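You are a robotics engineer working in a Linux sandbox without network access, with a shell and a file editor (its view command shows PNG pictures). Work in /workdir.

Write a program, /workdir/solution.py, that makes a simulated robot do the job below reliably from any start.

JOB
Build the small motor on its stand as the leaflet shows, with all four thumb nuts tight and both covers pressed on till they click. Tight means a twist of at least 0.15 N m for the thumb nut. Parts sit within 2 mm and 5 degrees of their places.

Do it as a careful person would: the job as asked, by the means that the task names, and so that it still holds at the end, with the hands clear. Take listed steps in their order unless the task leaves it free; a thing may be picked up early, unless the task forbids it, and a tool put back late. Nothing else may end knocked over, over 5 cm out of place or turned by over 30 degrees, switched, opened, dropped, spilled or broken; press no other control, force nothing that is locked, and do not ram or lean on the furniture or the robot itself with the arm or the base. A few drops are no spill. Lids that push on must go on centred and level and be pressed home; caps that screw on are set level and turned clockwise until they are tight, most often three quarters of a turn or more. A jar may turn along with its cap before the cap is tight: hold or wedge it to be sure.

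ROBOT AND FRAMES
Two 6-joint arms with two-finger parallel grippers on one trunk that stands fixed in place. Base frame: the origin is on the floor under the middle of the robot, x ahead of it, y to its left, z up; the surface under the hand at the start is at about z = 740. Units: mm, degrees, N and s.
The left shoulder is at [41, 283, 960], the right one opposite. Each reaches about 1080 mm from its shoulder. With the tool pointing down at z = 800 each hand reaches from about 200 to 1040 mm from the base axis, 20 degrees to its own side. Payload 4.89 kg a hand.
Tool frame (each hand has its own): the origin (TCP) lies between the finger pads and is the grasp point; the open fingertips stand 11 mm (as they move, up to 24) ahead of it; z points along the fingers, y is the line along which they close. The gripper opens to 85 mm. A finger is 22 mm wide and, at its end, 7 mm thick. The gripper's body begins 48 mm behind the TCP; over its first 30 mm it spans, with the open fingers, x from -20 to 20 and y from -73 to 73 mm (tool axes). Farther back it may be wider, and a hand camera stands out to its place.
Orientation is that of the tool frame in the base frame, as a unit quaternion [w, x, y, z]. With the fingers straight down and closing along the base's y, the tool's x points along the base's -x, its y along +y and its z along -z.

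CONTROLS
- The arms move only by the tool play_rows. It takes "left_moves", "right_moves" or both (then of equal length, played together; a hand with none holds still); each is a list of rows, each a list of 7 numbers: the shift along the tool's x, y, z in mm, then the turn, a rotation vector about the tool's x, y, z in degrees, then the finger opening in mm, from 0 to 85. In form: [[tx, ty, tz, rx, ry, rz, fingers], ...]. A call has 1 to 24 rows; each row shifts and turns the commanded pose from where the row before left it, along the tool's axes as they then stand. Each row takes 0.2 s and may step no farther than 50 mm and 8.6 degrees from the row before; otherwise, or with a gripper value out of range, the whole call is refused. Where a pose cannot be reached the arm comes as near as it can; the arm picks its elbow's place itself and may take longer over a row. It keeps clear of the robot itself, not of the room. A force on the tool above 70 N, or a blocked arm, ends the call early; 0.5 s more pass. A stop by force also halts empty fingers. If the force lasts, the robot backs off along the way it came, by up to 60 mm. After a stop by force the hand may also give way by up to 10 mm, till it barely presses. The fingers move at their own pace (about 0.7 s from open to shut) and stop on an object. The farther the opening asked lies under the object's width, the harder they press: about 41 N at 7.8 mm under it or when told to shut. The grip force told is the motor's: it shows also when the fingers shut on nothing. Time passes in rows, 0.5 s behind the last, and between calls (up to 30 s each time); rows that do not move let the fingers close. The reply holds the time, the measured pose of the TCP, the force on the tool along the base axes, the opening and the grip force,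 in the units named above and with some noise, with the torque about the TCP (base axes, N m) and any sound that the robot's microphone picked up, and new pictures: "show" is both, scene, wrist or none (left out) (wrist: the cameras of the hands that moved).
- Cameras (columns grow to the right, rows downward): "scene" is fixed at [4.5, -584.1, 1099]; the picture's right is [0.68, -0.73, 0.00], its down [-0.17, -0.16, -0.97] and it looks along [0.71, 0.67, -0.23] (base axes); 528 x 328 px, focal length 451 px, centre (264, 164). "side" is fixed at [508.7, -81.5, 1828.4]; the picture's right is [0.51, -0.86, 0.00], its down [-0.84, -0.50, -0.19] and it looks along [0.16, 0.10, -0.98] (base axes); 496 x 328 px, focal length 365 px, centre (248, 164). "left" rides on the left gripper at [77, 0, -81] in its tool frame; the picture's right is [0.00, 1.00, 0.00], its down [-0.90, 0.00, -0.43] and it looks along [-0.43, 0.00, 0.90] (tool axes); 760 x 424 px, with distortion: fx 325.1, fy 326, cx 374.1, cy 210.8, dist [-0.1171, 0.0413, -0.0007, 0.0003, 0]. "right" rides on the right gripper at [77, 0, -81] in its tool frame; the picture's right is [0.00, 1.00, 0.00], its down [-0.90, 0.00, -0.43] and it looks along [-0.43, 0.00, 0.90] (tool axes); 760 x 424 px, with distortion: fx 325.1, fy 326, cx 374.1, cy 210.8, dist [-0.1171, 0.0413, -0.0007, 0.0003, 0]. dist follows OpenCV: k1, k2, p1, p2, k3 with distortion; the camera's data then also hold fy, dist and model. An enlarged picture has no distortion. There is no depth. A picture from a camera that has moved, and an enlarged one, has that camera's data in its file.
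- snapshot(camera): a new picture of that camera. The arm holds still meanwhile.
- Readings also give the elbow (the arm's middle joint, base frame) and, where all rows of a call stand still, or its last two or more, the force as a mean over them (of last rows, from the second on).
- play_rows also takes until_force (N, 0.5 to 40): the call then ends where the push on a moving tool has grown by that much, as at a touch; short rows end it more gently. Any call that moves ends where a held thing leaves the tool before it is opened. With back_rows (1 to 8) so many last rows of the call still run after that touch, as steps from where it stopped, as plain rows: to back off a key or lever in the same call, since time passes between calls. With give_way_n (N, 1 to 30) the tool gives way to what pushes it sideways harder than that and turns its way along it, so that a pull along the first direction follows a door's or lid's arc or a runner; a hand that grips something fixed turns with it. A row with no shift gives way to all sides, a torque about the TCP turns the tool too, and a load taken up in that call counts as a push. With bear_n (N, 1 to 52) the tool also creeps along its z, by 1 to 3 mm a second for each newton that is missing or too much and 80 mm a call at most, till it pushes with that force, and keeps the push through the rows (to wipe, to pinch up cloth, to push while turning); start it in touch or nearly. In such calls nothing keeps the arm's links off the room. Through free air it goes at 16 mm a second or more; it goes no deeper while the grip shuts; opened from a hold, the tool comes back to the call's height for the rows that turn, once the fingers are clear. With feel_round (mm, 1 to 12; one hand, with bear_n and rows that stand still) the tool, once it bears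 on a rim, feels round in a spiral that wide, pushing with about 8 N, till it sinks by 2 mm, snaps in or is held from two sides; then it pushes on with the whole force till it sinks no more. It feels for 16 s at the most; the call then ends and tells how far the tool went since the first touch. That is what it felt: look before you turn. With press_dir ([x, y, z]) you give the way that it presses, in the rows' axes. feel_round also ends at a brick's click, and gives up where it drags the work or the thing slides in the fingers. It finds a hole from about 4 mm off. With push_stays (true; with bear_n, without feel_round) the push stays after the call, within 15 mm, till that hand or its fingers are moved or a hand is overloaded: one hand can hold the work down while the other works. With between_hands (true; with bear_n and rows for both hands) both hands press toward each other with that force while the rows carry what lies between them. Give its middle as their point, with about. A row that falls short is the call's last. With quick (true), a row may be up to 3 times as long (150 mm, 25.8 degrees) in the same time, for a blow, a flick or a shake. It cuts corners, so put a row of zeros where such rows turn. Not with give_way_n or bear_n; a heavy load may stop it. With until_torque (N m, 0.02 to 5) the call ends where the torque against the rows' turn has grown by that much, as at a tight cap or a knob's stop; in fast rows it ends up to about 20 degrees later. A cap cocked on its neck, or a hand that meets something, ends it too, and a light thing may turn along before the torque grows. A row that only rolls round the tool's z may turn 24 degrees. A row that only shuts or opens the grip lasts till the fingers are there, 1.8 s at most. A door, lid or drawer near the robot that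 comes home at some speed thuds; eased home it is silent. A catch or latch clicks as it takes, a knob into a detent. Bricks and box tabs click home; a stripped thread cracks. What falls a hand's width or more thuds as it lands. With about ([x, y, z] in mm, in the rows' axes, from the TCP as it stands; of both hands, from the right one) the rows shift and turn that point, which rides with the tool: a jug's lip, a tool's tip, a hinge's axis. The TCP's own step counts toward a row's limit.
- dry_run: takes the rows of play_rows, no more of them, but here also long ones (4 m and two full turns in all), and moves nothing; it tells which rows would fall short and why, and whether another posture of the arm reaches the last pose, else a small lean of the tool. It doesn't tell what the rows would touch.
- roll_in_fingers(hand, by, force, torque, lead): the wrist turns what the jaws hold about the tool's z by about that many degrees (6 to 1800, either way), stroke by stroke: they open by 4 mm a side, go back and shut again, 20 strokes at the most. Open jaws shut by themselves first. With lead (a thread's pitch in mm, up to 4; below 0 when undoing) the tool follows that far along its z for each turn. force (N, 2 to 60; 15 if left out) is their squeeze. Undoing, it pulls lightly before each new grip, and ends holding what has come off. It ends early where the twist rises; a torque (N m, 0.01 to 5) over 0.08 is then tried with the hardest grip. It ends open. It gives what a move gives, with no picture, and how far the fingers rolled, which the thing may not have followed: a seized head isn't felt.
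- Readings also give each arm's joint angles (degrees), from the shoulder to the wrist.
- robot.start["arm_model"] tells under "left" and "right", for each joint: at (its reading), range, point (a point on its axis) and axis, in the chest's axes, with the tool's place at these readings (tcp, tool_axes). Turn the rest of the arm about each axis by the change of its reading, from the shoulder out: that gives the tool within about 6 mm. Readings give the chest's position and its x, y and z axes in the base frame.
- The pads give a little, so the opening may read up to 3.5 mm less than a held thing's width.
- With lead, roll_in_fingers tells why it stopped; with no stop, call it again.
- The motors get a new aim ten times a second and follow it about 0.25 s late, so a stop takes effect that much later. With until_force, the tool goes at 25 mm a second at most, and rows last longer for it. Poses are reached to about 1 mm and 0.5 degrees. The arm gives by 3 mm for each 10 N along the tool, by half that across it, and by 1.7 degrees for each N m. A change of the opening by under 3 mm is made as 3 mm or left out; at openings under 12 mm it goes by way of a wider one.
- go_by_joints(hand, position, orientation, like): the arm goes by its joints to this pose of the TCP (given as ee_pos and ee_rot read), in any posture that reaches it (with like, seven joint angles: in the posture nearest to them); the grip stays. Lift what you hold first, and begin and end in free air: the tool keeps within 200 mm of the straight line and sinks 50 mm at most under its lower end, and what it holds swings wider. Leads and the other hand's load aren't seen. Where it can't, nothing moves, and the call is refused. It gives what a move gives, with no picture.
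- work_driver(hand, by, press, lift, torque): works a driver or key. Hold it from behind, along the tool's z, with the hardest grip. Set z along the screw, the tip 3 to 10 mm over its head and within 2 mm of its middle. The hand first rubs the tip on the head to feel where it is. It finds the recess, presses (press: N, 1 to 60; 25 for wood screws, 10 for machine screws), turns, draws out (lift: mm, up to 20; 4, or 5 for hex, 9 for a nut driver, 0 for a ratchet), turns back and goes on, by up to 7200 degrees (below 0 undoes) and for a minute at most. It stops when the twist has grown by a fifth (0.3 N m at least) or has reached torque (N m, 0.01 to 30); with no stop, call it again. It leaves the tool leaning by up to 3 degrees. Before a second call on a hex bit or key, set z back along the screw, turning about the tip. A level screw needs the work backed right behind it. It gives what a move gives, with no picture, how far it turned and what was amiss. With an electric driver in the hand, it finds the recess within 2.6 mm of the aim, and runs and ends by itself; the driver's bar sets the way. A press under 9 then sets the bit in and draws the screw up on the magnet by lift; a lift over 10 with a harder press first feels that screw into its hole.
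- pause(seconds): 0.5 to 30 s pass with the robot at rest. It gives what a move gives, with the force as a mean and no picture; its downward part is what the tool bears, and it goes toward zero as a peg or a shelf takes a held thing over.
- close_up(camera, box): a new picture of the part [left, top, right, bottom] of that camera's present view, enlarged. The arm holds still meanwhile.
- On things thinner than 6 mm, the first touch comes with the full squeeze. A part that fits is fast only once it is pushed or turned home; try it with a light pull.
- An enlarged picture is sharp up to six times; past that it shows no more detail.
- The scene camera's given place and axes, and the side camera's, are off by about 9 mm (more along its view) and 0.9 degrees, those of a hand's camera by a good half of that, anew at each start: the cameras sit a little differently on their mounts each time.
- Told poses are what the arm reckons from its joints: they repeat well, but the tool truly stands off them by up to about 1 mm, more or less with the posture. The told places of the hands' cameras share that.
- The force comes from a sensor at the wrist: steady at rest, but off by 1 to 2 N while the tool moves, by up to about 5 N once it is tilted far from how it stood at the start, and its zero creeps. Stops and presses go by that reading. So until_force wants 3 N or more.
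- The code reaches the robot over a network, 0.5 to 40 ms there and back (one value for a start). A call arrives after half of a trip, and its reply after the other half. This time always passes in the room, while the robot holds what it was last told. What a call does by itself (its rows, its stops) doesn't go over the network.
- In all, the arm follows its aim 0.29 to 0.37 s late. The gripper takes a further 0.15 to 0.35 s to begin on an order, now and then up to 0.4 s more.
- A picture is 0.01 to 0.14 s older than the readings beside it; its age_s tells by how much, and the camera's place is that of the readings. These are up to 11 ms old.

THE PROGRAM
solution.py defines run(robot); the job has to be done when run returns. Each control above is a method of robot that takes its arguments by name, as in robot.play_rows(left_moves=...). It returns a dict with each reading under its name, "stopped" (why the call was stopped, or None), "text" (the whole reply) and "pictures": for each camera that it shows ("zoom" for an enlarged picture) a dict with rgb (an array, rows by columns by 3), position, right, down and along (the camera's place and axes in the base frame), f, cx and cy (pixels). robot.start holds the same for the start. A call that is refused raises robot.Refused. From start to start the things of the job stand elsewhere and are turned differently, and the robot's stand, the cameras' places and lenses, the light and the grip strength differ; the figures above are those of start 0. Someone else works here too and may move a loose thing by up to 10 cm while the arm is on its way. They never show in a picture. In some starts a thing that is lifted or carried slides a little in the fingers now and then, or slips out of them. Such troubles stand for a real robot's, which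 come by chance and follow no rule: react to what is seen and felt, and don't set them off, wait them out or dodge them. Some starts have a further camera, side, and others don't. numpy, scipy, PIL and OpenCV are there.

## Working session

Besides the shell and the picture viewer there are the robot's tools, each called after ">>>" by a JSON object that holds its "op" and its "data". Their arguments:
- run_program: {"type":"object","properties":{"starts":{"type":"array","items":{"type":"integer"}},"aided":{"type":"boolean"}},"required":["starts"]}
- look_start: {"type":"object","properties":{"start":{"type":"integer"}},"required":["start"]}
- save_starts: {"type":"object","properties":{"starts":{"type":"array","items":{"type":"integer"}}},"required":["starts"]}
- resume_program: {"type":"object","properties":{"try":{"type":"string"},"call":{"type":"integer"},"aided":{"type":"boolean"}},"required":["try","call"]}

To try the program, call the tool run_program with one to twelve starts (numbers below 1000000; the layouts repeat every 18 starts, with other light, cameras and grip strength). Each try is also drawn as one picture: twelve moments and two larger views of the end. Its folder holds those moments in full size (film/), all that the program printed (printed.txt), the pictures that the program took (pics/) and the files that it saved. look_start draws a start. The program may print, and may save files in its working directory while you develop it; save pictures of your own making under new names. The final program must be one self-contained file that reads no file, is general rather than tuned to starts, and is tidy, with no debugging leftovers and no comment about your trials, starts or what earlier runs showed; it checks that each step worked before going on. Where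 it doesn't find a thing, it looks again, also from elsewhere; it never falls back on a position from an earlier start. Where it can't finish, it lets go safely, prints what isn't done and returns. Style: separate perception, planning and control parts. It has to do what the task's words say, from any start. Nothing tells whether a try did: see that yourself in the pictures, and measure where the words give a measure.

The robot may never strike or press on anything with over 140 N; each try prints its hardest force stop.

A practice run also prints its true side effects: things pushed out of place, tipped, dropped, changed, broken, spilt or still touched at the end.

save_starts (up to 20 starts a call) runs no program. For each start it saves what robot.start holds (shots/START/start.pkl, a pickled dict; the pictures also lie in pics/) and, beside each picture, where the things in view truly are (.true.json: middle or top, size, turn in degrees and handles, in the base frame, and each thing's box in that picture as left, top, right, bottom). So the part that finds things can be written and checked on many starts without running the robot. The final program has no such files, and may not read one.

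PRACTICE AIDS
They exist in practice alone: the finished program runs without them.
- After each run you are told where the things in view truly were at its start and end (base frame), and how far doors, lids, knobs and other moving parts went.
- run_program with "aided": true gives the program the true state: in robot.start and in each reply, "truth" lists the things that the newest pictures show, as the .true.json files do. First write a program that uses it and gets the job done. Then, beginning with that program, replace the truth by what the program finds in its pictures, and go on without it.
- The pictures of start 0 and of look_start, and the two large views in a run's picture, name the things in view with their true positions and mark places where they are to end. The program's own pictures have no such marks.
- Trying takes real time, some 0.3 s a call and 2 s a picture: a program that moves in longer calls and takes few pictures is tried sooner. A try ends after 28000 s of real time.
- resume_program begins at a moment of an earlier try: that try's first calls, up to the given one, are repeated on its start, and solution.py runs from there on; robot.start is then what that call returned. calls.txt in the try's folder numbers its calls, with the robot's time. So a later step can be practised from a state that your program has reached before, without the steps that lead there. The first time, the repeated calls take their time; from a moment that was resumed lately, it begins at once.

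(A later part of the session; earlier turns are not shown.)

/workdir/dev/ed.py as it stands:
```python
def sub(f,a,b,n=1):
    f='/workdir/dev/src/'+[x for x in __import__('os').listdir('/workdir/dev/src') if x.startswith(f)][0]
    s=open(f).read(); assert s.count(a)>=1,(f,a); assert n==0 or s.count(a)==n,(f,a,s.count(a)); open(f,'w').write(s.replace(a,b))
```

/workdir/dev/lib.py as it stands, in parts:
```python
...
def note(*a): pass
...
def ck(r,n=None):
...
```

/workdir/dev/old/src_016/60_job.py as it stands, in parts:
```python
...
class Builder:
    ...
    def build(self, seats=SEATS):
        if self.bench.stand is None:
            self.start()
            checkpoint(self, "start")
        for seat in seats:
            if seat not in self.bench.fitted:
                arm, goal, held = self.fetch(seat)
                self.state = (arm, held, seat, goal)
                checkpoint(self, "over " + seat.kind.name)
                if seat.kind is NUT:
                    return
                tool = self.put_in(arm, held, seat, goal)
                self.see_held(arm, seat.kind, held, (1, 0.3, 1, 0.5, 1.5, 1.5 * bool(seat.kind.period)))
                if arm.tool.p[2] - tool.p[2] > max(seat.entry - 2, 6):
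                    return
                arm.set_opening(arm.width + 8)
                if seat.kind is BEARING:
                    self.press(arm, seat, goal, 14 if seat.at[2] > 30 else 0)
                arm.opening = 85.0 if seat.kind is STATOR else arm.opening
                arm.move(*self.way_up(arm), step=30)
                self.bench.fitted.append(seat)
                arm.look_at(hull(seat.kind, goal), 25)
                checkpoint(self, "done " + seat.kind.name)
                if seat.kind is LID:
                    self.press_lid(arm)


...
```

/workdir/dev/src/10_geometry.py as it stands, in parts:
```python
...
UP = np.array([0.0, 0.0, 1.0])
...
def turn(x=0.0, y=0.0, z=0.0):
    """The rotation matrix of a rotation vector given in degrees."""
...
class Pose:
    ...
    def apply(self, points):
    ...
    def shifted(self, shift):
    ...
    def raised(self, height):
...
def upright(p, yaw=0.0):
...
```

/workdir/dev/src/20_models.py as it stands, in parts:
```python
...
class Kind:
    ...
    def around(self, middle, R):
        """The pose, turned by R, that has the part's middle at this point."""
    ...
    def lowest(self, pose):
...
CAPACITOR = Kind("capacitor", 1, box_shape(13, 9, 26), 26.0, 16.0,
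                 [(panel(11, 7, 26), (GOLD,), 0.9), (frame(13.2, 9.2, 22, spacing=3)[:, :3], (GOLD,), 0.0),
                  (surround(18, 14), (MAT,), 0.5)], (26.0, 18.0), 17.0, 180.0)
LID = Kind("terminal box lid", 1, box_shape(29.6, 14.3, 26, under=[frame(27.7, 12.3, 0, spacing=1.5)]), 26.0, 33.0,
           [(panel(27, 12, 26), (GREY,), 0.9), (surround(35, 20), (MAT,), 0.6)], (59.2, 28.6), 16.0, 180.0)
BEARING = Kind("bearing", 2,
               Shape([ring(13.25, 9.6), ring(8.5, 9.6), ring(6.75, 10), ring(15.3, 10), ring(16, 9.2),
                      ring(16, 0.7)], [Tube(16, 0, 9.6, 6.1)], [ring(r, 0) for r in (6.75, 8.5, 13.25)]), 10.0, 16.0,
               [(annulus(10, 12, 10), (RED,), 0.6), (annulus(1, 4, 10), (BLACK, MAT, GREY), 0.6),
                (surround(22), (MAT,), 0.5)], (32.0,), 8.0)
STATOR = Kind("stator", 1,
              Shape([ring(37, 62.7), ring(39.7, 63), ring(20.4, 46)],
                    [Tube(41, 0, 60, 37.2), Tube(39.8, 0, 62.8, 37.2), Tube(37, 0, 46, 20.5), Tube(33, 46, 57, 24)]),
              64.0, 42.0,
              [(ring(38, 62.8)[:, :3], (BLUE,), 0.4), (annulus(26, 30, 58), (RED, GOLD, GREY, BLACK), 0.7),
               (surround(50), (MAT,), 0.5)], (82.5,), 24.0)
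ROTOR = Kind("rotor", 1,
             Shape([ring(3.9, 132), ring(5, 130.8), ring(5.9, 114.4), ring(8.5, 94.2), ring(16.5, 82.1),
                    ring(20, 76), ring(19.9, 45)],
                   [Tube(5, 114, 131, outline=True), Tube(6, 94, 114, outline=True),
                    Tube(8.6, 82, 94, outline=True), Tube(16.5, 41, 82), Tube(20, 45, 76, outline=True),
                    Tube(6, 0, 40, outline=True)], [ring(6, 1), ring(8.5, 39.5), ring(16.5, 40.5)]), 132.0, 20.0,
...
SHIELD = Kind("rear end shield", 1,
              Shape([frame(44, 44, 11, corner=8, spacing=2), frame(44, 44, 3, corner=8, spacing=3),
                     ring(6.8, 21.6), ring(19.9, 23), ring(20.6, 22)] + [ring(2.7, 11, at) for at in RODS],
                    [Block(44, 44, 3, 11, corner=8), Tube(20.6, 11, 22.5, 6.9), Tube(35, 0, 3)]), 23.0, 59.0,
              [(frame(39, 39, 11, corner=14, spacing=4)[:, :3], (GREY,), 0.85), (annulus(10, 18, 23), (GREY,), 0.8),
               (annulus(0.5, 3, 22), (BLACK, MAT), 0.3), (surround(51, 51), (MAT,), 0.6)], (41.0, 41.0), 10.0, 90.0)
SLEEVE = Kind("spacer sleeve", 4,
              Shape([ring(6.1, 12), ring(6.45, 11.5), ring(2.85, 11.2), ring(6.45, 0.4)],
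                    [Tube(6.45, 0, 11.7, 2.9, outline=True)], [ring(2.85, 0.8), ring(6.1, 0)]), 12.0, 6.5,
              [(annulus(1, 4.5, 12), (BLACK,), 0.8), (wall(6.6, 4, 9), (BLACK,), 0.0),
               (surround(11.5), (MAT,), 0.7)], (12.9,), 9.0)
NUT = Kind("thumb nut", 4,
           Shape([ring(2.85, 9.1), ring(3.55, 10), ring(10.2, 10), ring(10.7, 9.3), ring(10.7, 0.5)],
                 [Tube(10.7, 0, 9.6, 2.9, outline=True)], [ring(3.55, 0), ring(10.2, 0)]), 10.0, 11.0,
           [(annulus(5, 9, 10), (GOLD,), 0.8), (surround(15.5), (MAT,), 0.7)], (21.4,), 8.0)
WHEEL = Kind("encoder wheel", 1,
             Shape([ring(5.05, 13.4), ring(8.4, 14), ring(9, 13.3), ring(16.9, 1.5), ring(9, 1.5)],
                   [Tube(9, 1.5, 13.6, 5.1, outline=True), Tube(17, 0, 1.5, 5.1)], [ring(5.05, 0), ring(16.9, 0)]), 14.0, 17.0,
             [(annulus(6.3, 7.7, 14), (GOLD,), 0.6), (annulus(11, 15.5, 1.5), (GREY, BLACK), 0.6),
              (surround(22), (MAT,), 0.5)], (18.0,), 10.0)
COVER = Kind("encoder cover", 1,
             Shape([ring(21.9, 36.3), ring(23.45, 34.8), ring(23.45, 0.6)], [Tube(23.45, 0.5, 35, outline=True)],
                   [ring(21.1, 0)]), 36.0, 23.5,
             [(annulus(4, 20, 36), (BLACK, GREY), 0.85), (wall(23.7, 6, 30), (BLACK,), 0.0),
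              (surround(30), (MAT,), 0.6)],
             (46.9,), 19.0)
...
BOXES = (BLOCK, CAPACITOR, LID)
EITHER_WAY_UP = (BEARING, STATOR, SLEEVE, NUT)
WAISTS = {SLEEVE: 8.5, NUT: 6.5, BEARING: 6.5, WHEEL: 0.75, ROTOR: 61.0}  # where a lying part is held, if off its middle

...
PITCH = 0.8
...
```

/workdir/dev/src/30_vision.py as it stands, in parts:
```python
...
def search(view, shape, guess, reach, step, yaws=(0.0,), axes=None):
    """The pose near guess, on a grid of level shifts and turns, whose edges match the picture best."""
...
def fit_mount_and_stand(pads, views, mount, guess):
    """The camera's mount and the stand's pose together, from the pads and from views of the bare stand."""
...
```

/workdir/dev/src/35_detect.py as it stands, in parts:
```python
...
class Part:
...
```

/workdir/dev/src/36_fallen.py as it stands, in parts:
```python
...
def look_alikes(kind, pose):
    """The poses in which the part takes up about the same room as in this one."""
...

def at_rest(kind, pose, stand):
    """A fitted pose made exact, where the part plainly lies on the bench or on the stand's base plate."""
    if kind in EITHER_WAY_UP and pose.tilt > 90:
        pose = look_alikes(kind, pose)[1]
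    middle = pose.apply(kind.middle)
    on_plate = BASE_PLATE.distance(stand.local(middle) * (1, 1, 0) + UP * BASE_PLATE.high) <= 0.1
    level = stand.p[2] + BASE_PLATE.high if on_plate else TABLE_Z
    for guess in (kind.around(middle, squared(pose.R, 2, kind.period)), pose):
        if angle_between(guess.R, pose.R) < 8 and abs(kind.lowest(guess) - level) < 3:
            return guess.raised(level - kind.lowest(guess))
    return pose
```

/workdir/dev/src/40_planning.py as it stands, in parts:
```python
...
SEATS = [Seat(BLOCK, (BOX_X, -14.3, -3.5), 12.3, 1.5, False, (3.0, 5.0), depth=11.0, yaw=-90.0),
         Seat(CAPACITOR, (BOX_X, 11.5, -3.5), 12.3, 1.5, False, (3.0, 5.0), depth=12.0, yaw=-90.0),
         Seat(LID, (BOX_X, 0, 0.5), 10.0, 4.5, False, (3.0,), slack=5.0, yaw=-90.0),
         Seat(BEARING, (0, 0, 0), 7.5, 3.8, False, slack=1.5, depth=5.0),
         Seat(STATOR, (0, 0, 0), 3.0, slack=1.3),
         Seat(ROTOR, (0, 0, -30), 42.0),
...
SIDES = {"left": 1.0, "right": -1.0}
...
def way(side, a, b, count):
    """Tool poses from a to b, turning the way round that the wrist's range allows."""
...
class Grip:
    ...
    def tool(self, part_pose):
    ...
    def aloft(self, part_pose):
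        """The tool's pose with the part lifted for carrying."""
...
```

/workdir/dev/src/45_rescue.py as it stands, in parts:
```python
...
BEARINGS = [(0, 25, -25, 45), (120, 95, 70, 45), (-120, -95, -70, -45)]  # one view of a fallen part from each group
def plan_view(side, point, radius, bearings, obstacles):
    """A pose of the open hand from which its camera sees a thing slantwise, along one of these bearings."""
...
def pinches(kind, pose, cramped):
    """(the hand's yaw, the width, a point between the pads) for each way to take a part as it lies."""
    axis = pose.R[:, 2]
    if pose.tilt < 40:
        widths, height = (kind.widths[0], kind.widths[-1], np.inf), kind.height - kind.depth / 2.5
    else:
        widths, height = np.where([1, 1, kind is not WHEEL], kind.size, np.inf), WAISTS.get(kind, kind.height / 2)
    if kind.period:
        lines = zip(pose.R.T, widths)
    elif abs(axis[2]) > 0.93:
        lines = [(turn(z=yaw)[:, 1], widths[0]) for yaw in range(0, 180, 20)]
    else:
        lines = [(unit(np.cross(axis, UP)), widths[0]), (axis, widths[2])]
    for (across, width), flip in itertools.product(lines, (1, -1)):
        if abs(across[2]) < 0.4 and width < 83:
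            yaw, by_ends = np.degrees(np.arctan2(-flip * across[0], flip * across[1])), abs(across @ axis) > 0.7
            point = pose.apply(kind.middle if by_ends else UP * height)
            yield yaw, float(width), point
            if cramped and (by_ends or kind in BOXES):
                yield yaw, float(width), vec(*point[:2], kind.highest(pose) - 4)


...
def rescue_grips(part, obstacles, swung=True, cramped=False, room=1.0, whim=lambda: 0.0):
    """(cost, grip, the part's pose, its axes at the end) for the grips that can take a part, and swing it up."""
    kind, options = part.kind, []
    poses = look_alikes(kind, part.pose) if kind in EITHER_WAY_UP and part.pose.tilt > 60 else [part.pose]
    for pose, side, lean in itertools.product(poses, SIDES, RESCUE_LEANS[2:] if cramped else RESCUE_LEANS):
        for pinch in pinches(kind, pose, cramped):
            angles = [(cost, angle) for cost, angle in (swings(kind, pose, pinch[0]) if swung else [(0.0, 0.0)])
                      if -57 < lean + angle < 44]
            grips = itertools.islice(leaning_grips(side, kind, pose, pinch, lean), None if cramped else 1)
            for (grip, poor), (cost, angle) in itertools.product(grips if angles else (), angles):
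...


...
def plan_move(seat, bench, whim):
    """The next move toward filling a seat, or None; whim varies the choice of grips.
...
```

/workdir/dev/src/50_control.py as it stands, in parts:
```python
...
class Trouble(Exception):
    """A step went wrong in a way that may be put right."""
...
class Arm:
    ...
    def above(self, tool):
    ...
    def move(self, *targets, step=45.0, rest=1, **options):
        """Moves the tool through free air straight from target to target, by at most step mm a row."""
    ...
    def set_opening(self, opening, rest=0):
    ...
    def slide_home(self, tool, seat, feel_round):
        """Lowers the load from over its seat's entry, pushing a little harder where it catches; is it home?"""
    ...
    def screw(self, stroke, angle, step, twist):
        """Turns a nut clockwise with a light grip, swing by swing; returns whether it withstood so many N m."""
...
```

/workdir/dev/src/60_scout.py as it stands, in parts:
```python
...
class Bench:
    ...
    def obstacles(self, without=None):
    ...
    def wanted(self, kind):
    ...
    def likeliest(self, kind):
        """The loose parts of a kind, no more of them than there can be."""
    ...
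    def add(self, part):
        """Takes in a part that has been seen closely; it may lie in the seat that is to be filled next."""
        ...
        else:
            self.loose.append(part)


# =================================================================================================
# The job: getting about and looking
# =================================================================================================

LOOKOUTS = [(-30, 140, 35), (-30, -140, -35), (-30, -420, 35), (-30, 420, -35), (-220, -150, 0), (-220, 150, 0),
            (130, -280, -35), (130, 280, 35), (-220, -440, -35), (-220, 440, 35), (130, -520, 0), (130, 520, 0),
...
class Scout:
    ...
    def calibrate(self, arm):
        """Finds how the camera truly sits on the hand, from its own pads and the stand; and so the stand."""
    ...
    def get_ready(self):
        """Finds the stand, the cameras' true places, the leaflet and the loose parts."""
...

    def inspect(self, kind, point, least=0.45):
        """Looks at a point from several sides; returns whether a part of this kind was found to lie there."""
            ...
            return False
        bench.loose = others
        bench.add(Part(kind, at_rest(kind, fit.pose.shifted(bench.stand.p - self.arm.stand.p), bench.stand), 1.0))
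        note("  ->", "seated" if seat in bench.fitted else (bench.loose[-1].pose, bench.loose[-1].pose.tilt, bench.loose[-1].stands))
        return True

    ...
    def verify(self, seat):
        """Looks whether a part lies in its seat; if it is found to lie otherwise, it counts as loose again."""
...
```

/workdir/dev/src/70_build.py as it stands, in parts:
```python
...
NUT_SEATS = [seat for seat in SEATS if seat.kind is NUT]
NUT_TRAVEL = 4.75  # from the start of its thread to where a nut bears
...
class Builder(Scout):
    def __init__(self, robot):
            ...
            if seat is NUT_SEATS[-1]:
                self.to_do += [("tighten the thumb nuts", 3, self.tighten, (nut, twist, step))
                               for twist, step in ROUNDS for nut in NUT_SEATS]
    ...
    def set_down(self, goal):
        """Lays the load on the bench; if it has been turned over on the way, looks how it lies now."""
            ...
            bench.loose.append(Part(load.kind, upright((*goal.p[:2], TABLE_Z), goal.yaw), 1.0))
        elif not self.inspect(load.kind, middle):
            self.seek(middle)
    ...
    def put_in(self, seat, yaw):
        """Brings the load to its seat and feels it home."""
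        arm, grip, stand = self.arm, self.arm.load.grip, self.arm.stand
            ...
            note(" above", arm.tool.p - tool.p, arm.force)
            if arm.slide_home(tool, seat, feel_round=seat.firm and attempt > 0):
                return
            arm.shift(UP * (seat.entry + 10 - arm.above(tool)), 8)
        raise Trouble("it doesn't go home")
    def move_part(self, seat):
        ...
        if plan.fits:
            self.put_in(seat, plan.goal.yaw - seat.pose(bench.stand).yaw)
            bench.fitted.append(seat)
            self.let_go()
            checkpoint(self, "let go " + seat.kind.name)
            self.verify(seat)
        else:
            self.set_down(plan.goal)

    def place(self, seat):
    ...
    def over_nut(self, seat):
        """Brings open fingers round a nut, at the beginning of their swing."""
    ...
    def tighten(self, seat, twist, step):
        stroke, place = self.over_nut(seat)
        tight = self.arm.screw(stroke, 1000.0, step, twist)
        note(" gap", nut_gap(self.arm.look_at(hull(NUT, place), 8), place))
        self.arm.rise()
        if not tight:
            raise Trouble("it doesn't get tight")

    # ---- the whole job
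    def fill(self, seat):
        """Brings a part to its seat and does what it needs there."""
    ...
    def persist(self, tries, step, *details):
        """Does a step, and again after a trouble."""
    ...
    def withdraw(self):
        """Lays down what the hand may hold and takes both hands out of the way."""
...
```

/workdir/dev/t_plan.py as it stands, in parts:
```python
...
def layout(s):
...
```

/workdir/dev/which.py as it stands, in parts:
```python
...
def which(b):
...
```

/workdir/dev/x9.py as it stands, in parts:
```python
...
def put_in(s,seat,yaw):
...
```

```bash
cd /workdir && python - <<'E'
import sys; sys.path.insert(0,'dev')
from ed import sub
sub('60','''        arm.mount, arm.stand, support = fit_mount_and_stand(pads, views, arm.mount, guess)''','''        support, arm.mount, arm.stand = fit_mount_and_stand(pads, views, arm.mount, guess)''')
sub('60','''            if not any(self.calibrate(self.arm) > 0.6 for _ in range(3)):''','''            if not any(self.calibrate(self.arm) > least for least in (0.75, 0.7, 0.55)):''')
sub('30','''    """The camera's mount and the stand's pose together, from the pads and from views of the bare stand."""''','''    """(support, the camera's mount, the stand's pose), all together from the pads and views of the bare stand."""''')
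E
cat > /tmp/a.py <<'E'
import sys; sys.path.insert(0,'/workdir/dev')
from lib import *
b=ck('022_start6',40); bench=b.bench
part=bench.likeliest(ROTOR)[0]; print(part.pose); point=part.middle
things=bench.obstacles(part)
for side in SIDES: print(side,[plan_view(side,point,8+ROTOR.bulk/2,be,things) for be in BEARINGS])
print(ROTOR.bulk)
import collections
D=collections.defaultdict(list)
for f in glob.glob('/workdir/runs/02[01]*/log.txt'):
    if '020_start8' in f: continue
    k=None
    for l in open(f):
        m=re.search(r'plan (.*?) (left|right|FITS|LAYS)',l)
        if m: k=m[1]; i=0
        m=re.search(r'on bench <.*> (\S+) (\d+)',l)
        if m: D[k,i].append(float(m[1])); i+=1
for k in sorted(D): print(k,np.sort(D[k])[:7],np.median(D[k]))
E
python /tmp/a.py
```

```text
<[988.45 276.29 740.  ] r[0. 0. 0.]>
left [<[808.38 350.67 936.  ] r[-109.58  142.8     0.  ]>, <[887.51 158.14 936.  ] r[-151.81   96.71    0.  ]>, <[887.51 394.44 936.  ] r[151.81  96.71  -0.  ]>]
right [None, None, None]
63.18671421202675
('bearing', 0) [0.7  0.74 0.76 0.76 0.78 0.79 0.79] 0.845
('bearing', 1) [0.83 0.89 0.89 0.9  0.9  0.91 0.91] 0.93
('capacitor', 0) [0.78 0.82 0.84 0.84 0.85 0.85 0.91] 0.95
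('capacitor', 1) [0.66 0.75 0.8  0.81 0.81 0.81 0.81] 0.84
('encoder cover', 0) [0.78 0.79 0.79 0.79 0.79 0.8  0.82] 0.85
('encoder cover', 1) [0.72 0.72 0.74 0.75 0.77 0.78 0.78] 0.83
('encoder wheel', 0) [0.76 0.76 0.78 0.81 0.81 0.81 0.82] 0.845
('encoder wheel', 1) [0.   0.   0.   0.84 0.85 0.85 0.86] 0.875
('rear end shield', 0) [0.53 0.65 0.67 0.67 0.7  0.71 0.72] 0.735
('rear end shield', 1) [0.05 0.43 0.46 0.48 0.53 0.54 0.55] 0.6
('rotor', 0) [0.68 0.71 0.71 0.75 0.76 0.76 0.77] 0.79
('rotor', 1) [0.66 0.66 0.69 0.7  0.72 0.73 0.73] 0.78
('spacer sleeve', 0) [0.71 0.74 0.74 0.74 0.74 0.74 0.74] 0.78
('spacer sleeve', 1) [0.   0.81 0.81 0.83 0.83 0.83 0.83] 0.9
('stator', 0) [0.36 0.57 0.69 0.69 0.73 0.73 0.75] 0.795
('stator', 1) [0.09 0.15 0.6  0.75 0.76 0.78 0.8 ] 0.86
('terminal block', 0) [0.74 0.74 0.74 0.75 0.75 0.75 0.76] 0.77
('terminal block', 1) [0.84 0.87 0.87 0.87 0.87 0.87 0.88] 0.89
('terminal box lid', 0) [0.79 0.86 0.88 0.89 0.89 0.89 0.92] 0.955
('terminal box lid', 1) [0.   0.66 0.67 0.71 0.72 0.81 0.84] 0.845
('thumb nut', 0) [0.69 0.74 0.78 0.79 0.8  0.8  0.81] 0.88
('thumb nut', 1) [0.   0.   0.78 0.79 0.8  0.8  0.82] 0.89
```

```bash
cd /workdir && python - <<'E'
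import sys; sys.path.insert(0,'dev')
from ed import sub
sub('20','''EITHER_WAY_UP = (BEARING, STATOR, SLEEVE, NUT)
''','''EITHER_WAY_UP = (BEARING, STATOR, SLEEVE)  # a nut looks so too, but its thread only takes with its top up
''')
sub('36','''def at_rest(kind, pose, stand):
    """A fitted pose made exact, where the part plainly lies on the bench or on the stand's base plate."""
    if kind in EITHER_WAY_UP and pose.tilt > 90:
        pose = look_alikes(kind, pose)[1]
''','''def upended(kind, pose):
    return kind.around(pose.apply(kind.middle), pose.R @ turn(x=180))


def at_rest(kind, pose, stand, up):
    """A fitted pose made exact, where the part plainly lies on the bench or on the stand's base plate.

    A part whose ends look alike is taken to have its top toward up.
    """
    if kind in (*EITHER_WAY_UP, NUT) and pose.R[:, 2] @ up < 0:
        pose = upended(kind, pose)
''')
sub('45','''    poses = look_alikes(kind, part.pose) if kind in EITHER_WAY_UP and part.pose.tilt > 60 else [part.pose]
''','''    poses = [part.pose] + [upended(kind, part.pose)] * bool(kind in EITHER_WAY_UP and part.pose.tilt > 60)
''')
sub('45','''WAISTS.get(kind, kind.height / 2)
''','''WAISTS.get(kind, kind.height / 2)
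        height = kind.height - height if kind is NUT and pose.tilt > 140 else height
''')
sub('60','def inspect(self, kind, point, least=0.45):','def inspect(self, kind, point, least=0.45, up=UP):')
sub('60','''        bench.add(Part(kind, at_rest(kind, fit.pose.shifted(bench.stand.p - self.arm.stand.p), bench.stand), 1.0))
''','''        pose = at_rest(kind, fit.pose.shifted(bench.stand.p - self.arm.stand.p), bench.stand, up)
        bench.add(Part(kind, pose, 1.0))
''')
sub('60','''            self.loose.append(part)

''','''            self.loose.append(part)

    def reject(self, seat):
        """A nut that sits on its rod without the thread taking it is upside down, and counts as loose again."""
        self.fitted.remove(seat)
        self.loose.append(Part(NUT, upended(NUT, seat.pose(self.stand)), 1.0))

''')
sub('70','''        elif not self.inspect(load.kind, middle):''','''        elif not self.inspect(load.kind, middle, up=goal.R[:, 2] + UP / 3 if load.kind is NUT else UP):''')
sub('70','''        """Brings the load to its seat and feels it home."""''','''        """Brings the load to its seat and feels it home; returns False for a nut that slides past its thread."""''')
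sub('70','''            if arm.slide_home(tool, seat, feel_round=seat.firm and attempt > 0):
                return
''','''            home = arm.slide_home(tool, seat, feel_round=seat.firm and attempt > 0)
            if home or (seat.kind is NUT and arm.above(tool) < seat.rest):
                return home
''')
sub('70','''            self.put_in(seat, plan.goal.yaw - seat.pose(bench.stand).yaw)
''','''            home = self.put_in(seat, plan.goal.yaw - seat.pose(bench.stand).yaw)
''')
sub('70','''            self.verify(seat)
        else:
            self.set_down(plan.goal)
''','''            if home:
                self.verify(seat)
            else:
                note("REJECT nut")
                bench.reject(seat)
        else:
            self.set_down(plan.goal)
''')
sub('70','''        stroke, place = self.over_nut(seat)
        tight = self.arm.screw(stroke, 1000.0, step, twist)
''','''        if seat not in self.bench.fitted:
            self.fill(seat)
        stroke, place = self.over_nut(seat)
        tight = self.arm.screw(stroke, 360 * (NUT_TRAVEL + 1.5) / PITCH, step, twist)
''')
sub('70','''        if not tight:
            raise''','''        if not tight:
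            self.bench.reject(seat)
            raise''')
sub('70','("tighten the thumb nuts", 3,','("tighten the thumb nuts", 8,')
E
cat > /tmp/a.py <<'E'
import sys; sys.path.insert(0,'/workdir/dev')
from t_plan import *
import time
for s in map(int,sys.argv[1:]):
  for k in range(4):
    b=layout(s); nuts=[x for x in SEATS if x.kind is NUT]
    b.fitted=SEATS[:SEATS.index(nuts[k])+1]
    b.loose=[p for p in b.loose if p.kind in (WHEEL,COVER)]+b.likeliest(NUT)
    b.reject(nuts[k]); o=[]; t0=time.process_time()
    for n in range(5):
        q=plan_move(nuts[k],b,lambda:0)
        if q is None: o.append('NONE'); break
        o.append(f"{q.grip.side[0]}{q.grip.lean} w{q.grip.width:.0f} d{q.grip.depth} {q.source.tilt:.0f}>{q.goal.tilt:.0f} c{q.cost:.0f}{' fits' if q.fits else ''}")
        if q.fits: break
        b.loose.remove(q.part); g=q.goal
        if g.tilt<40: g=upright((*g.p[:2],740))
        b.loose.append(Part(NUT,at_rest(NUT,g.raised(740-NUT.lowest(g)),b.stand,g.R[:,2]),1))
    print(s,k,' | '.join(o),round(time.process_time()-t0),flush=True)
E
export OMP_NUM_THREADS=1 OPENBLAS_NUM_THREADS=1; cd dev; (python /tmp/a.py 0 10 & python /tmp/a.py 4 6; wait)
```

```text
4 0 r42 w21 d3.0 180>90 c12 | l-40 w21 d7.0 90>29 c7 | l4.0 w21 d8.0 0>0 c11 fits 2
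0 0 l42 w21 d3.0 180>90 c12 | l-40 w21 d7.0 90>29 c8 | l0.0 w21 d8.0 0>0 c8 fits 4
4 1 r42 w21 d3.0 180>90 c12 | r42 w21 d7.0 90>29 c7 | r0.0 w21 d8.0 0>0 c8 fits 3
4 2 l42 w21 d3.0 180>90 c12 | r-40 w21 d7.0 90>29 c7 | r4.0 w21 d8.0 0>0 c11 fits 1
0 1 l42 w21 d3.0 180>90 c12 | l-20 w21 d12 90>29 c11 | l0.0 w21 d8.0 0>0 c8 fits 5
4 3 l42 w21 d3.0 180>90 c12 | l-40 w21 d7.0 90>29 c8 | l0.0 w21 d8.0 0>0 c8 fits 2
0 2 l42 w21 d3.0 180>90 c12 | l-20 w21 d12 90>29 c11 | l0.0 w21 d8.0 0>0 c8 fits 3
6 0 l42 w21 d3.0 180>90 c12 | l-40 w21 d7.0 90>29 c8 | l0.0 w21 d8.0 0>0 c8 fits 3
0 3 l42 w21 d3.0 180>90 c12 | l-40 w21 d7.0 90>29 c8 | l0.0 w21 d8.0 0>0 c8 fits 2
6 1 l42 w21 d3.0 180>90 c12 | l-40 w21 d7.0 90>29 c8 | l0.0 w21 d8.0 0>0 c8 fits 2
10 0 l42 w21 d3.0 180>90 c12 | l42 w21 d7.0 90>29 c7 | l0.0 w21 d8.0 0>0 c8 fits 4
6 2 l42 w21 d3.0 180>90 c12 | l-20 w21 d12 90>29 c11 | l0.0 w21 d8.0 0>0 c9 fits 2
10 1 r42 w21 d3.0 180>90 c12 | r42 w21 d7.0 90>29 c7 | r0.0 w21 d8.0 0>0 c8 fits 3
6 3 l42 w21 d3.0 180>90 c12 | l-40 w21 d7.0 90>29 c8 | l0.0 w21 d8.0 0>0 c8 fits 1
10 2 l42 w21 d3.0 180>90 c12 | r-40 w21 d7.0 90>29 c7 | r0.0 w21 d8.0 0>0 c8 fits 2
10 3 l42 w21 d3.0 180>90 c12 | l42 w21 d7.0 90>29 c7 | l0.0 w21 d8.0 0>0 c8 fits 1
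```

```bash
cd /workdir && cat > solution.py <<'E'
import time
def run(robot):
    t=time.time()
    for _ in range(6): robot.pause(seconds=2)
    open('t.txt','w').write(f"{t} {time.time()}")
E
```

```text
(no output)
```

>>> {"op": "run_program", "data": {"starts": [0], "aided": true}}

```text
start 0: the program ran to its end; ended at 15 s after 6 calls; force stops 0; side effects: none; picture: runs/024_start0/film.png
truly, at the start (base frame, mm): ball bearing middle [567.0, -41.0, 745.0], turned 26.0 degrees; finned stator middle [737.0, 394.0, 772.0], turned -17.0 degrees; motor rotor middle [570.0, 223.0, 806.0], turned -127.0 degrees; ball bearing middle [582.0, 116.0, 745.0], turned -163.0 degrees; rear end shield middle [839.0, -100.0, 751.0], turned -90.0 degrees; spacer sleeve middle [808.0, -314.0, 746.0], turned 121.0 degrees; spacer sleeve middle [862.0, 113.0, 746.0], turned -128.0 degrees; spacer sleeve middle [885.0, 56.0, 746.0], turned 59.0 degrees; spacer sleeve middle [533.0, 57.0, 746.0], turned 161.0 degrees; encoder wheel middle [682.0, -260.0, 747.0], turned -139.0 degrees; run capacitor middle [727.0, 309.0, 753.0], turned -89.0 degrees; terminal block middle [700.0, 269.0, 752.0], turned -19.0 degrees; thumb nut middle [644.0, -133.0, 745.0], turned 153.0 degrees; thumb nut middle [644.0, -86.0, 745.0], turned 78.0 degrees; thumb nut middle [630.0, -176.0, 745.0], turned -109.0 degrees; thumb nut middle [731.0, -155.0, 745.0], turned -176.0 degrees
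truly, at the end (base frame, mm): ball bearing middle [567.0, -41.0, 745.0], turned 26.0 degrees; finned stator middle [737.0, 394.0, 772.0], turned -17.0 degrees; motor rotor middle [570.0, 223.0, 806.0], turned -127.0 degrees; ball bearing middle [582.0, 116.0, 745.0], turned -163.0 degrees; rear end shield middle [839.0, -100.0, 751.0], turned -90.0 degrees; spacer sleeve middle [808.0, -314.0, 746.0], turned 121.0 degrees; spacer sleeve middle [862.0, 113.0, 746.0], turned -128.0 degrees; spacer sleeve middle [885.0, 56.0, 746.0], turned 59.0 degrees; spacer sleeve middle [533.0, 57.0, 746.0], turned 161.0 degrees; encoder wheel middle [682.0, -260.0, 747.0], turned -139.0 degrees; run capacitor middle [727.0, 309.0, 753.0], turned -89.0 degrees; terminal block middle [700.0, 269.0, 752.0], turned -19.0 degrees; thumb nut middle [644.0, -133.0, 745.0], turned 153.0 degrees; thumb nut middle [644.0, -86.0, 745.0], turned 78.0 degrees; thumb nut middle [630.0, -176.0, 745.0], turned -109.0 degrees; thumb nut middle [731.0, -155.0, 745.0], turned -176.0 degrees
```

>>> {"op": "run_program", "data": {"starts": [1], "aided": true}}

```text
start 1: the program ran to its end; ended at 15 s after 6 calls; force stops 0; side effects: none; picture: runs/025_start1/film.png
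truly, at the start (base frame, mm): ball bearing middle [731.0, -44.0, 745.0], turned -51.0 degrees; finned stator middle [901.0, 454.0, 772.0], turned -106.0 degrees; motor rotor middle [772.0, 476.0, 806.0], turned -133.0 degrees; ball bearing middle [725.0, 296.0, 745.0], turned 51.0 degrees; rear end shield middle [809.0, -190.0, 751.0], turned -88.0 degrees; spacer sleeve middle [886.0, -39.0, 746.0], turned 146.0 degrees; spacer sleeve middle [557.0, -211.0, 746.0], turned 170.0 degrees; spacer sleeve middle [630.0, -205.0, 746.0], turned 152.0 degrees; spacer sleeve middle [606.0, -103.0, 746.0], turned 160.0 degrees; encoder wheel middle [636.0, -260.0, 747.0], turned 109.0 degrees; run capacitor middle [612.0, 3.0, 753.0], turned 74.0 degrees; terminal block middle [586.0, 113.0, 752.0], turned -165.0 degrees; thumb nut middle [891.0, 225.0, 745.0], turned 84.0 degrees; thumb nut middle [788.0, -85.0, 745.0], turned -164.0 degrees; thumb nut middle [730.0, 220.0, 745.0], turned -50.0 degrees; thumb nut middle [668.0, -57.0, 745.0], turned -84.0 degrees
truly, at the end (base frame, mm): ball bearing middle [731.0, -44.0, 745.0], turned -51.0 degrees; finned stator middle [901.0, 454.0, 772.0], turned -106.0 degrees; motor rotor middle [772.0, 476.0, 806.0], turned -133.0 degrees; ball bearing middle [725.0, 296.0, 745.0], turned 51.0 degrees; rear end shield middle [809.0, -190.0, 751.0], turned -88.0 degrees; spacer sleeve middle [886.0, -39.0, 746.0], turned 146.0 degrees; spacer sleeve middle [557.0, -211.0, 746.0], turned 170.0 degrees; spacer sleeve middle [630.0, -205.0, 746.0], turned 152.0 degrees; spacer sleeve middle [606.0, -103.0, 746.0], turned 160.0 degrees; encoder wheel middle [636.0, -260.0, 747.0], turned 109.0 degrees; run capacitor middle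 [612.0, 3.0, 753.0], turned 74.0 degrees; terminal block middle [586.0, 113.0, 752.0], turned -165.0 degrees; thumb nut middle [891.0, 225.0, 745.0], turned 84.0 degrees; thumb nut middle [788.0, -85.0, 745.0], turned -164.0 degrees; thumb nut middle [730.0, 220.0, 745.0], turned -50.0 degrees; thumb nut middle [668.0, -57.0, 745.0], turned -84.0 degrees
```

```bash
cd /workdir && tail runs/02[45]*/t.txt; echo
```

```text
==> runs/024_start0/t.txt <==
1798512264.8637414 1798512293.3629043
==> runs/025_start1/t.txt <==
1798512361.3552725 1798512382.704476
```

```bash
cd /workdir && rm -rf runs/023_* runs/024_* runs/025_* && cat > dev/x10.py <<'E'
# the whole job; the test itself lets go of chosen parts part-way through their carry; a third round checks the nuts
DROPS={2:[STATOR,NUT,WHEEL],4:[SHIELD,NUT,LID],5:[NUT,NUT],6:[LID,ROTOR,NUT],8:[BEARING],9:[CAPACITOR,NUT],
 12:[ROTOR],13:[SHIELD,NUT],14:[COVER],15:[ROTOR],16:[SLEEVE],17:[BEARING,NUT]}
_put_in=Builder.put_in
def put_in(s,seat,yaw):
    arm=s.arm; grip=arm.load.grip
    if seat.kind in s.drops and s.rng.random()<(1 if s.bench.wanted(seat.kind)==1 else 0.5):
        s.drops.remove(seat.kind)
        a=grip.aloft(arm.tool@grip.held); c=grip.aloft(seat.pose(arm.stand,yaw)); k=s.rng.integers(0,11)
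        arm.move(a,*([way(arm.side,a,c,10)[k-1]] if k else []),step=30,rest=0)
        note('DROP',seat.kind,k,arm.tool.p); arm.set_opening(min(arm.width+25,85),rest=2)
        raise Trouble('dropped by the test')
    return _put_in(s,seat,yaw)
Builder.put_in=put_in
_ck=checkpoint
class _Late(Exception): pass
def checkpoint(b,name):
    _ck(b,name)
    if time.time()-_T0>LIMIT*60: raise _Late()
def main(b):
    if b.bench.stand is None:
        s=which(b); b.drops=list(DROPS.get(s,[])); b.rng=np.random.default_rng(s+SEED); b.get_ready(); checkpoint(b,'ready')
        b.to_do[-2:-2]=[('check',1,b.tighten,(nut,0.17,3.0)) for nut in NUT_SEATS]
    out=[]
    while b.to_do:
        name,tries,step,details=b.to_do[0]
        try: b.persist(tries,step,*details)
        except Stuck as e:
            note('STUCK',name,e); out.append((name,str(e)))
            if details[0].kind in (BEARING,STATOR,ROTOR,SHIELD,NUT) or b.arm.load: break
            if details[0] not in b.bench.fitted: b.bench.fitted.append(details[0])
        b.to_do.pop(0); checkpoint(b,'done '+name)
    print(out); b.withdraw()
SEED=100; LIMIT=140
E
python dev/build.py which x10 && python -m pyflakes solution.py 2>/dev/null | head
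```

```text
(no output)
```

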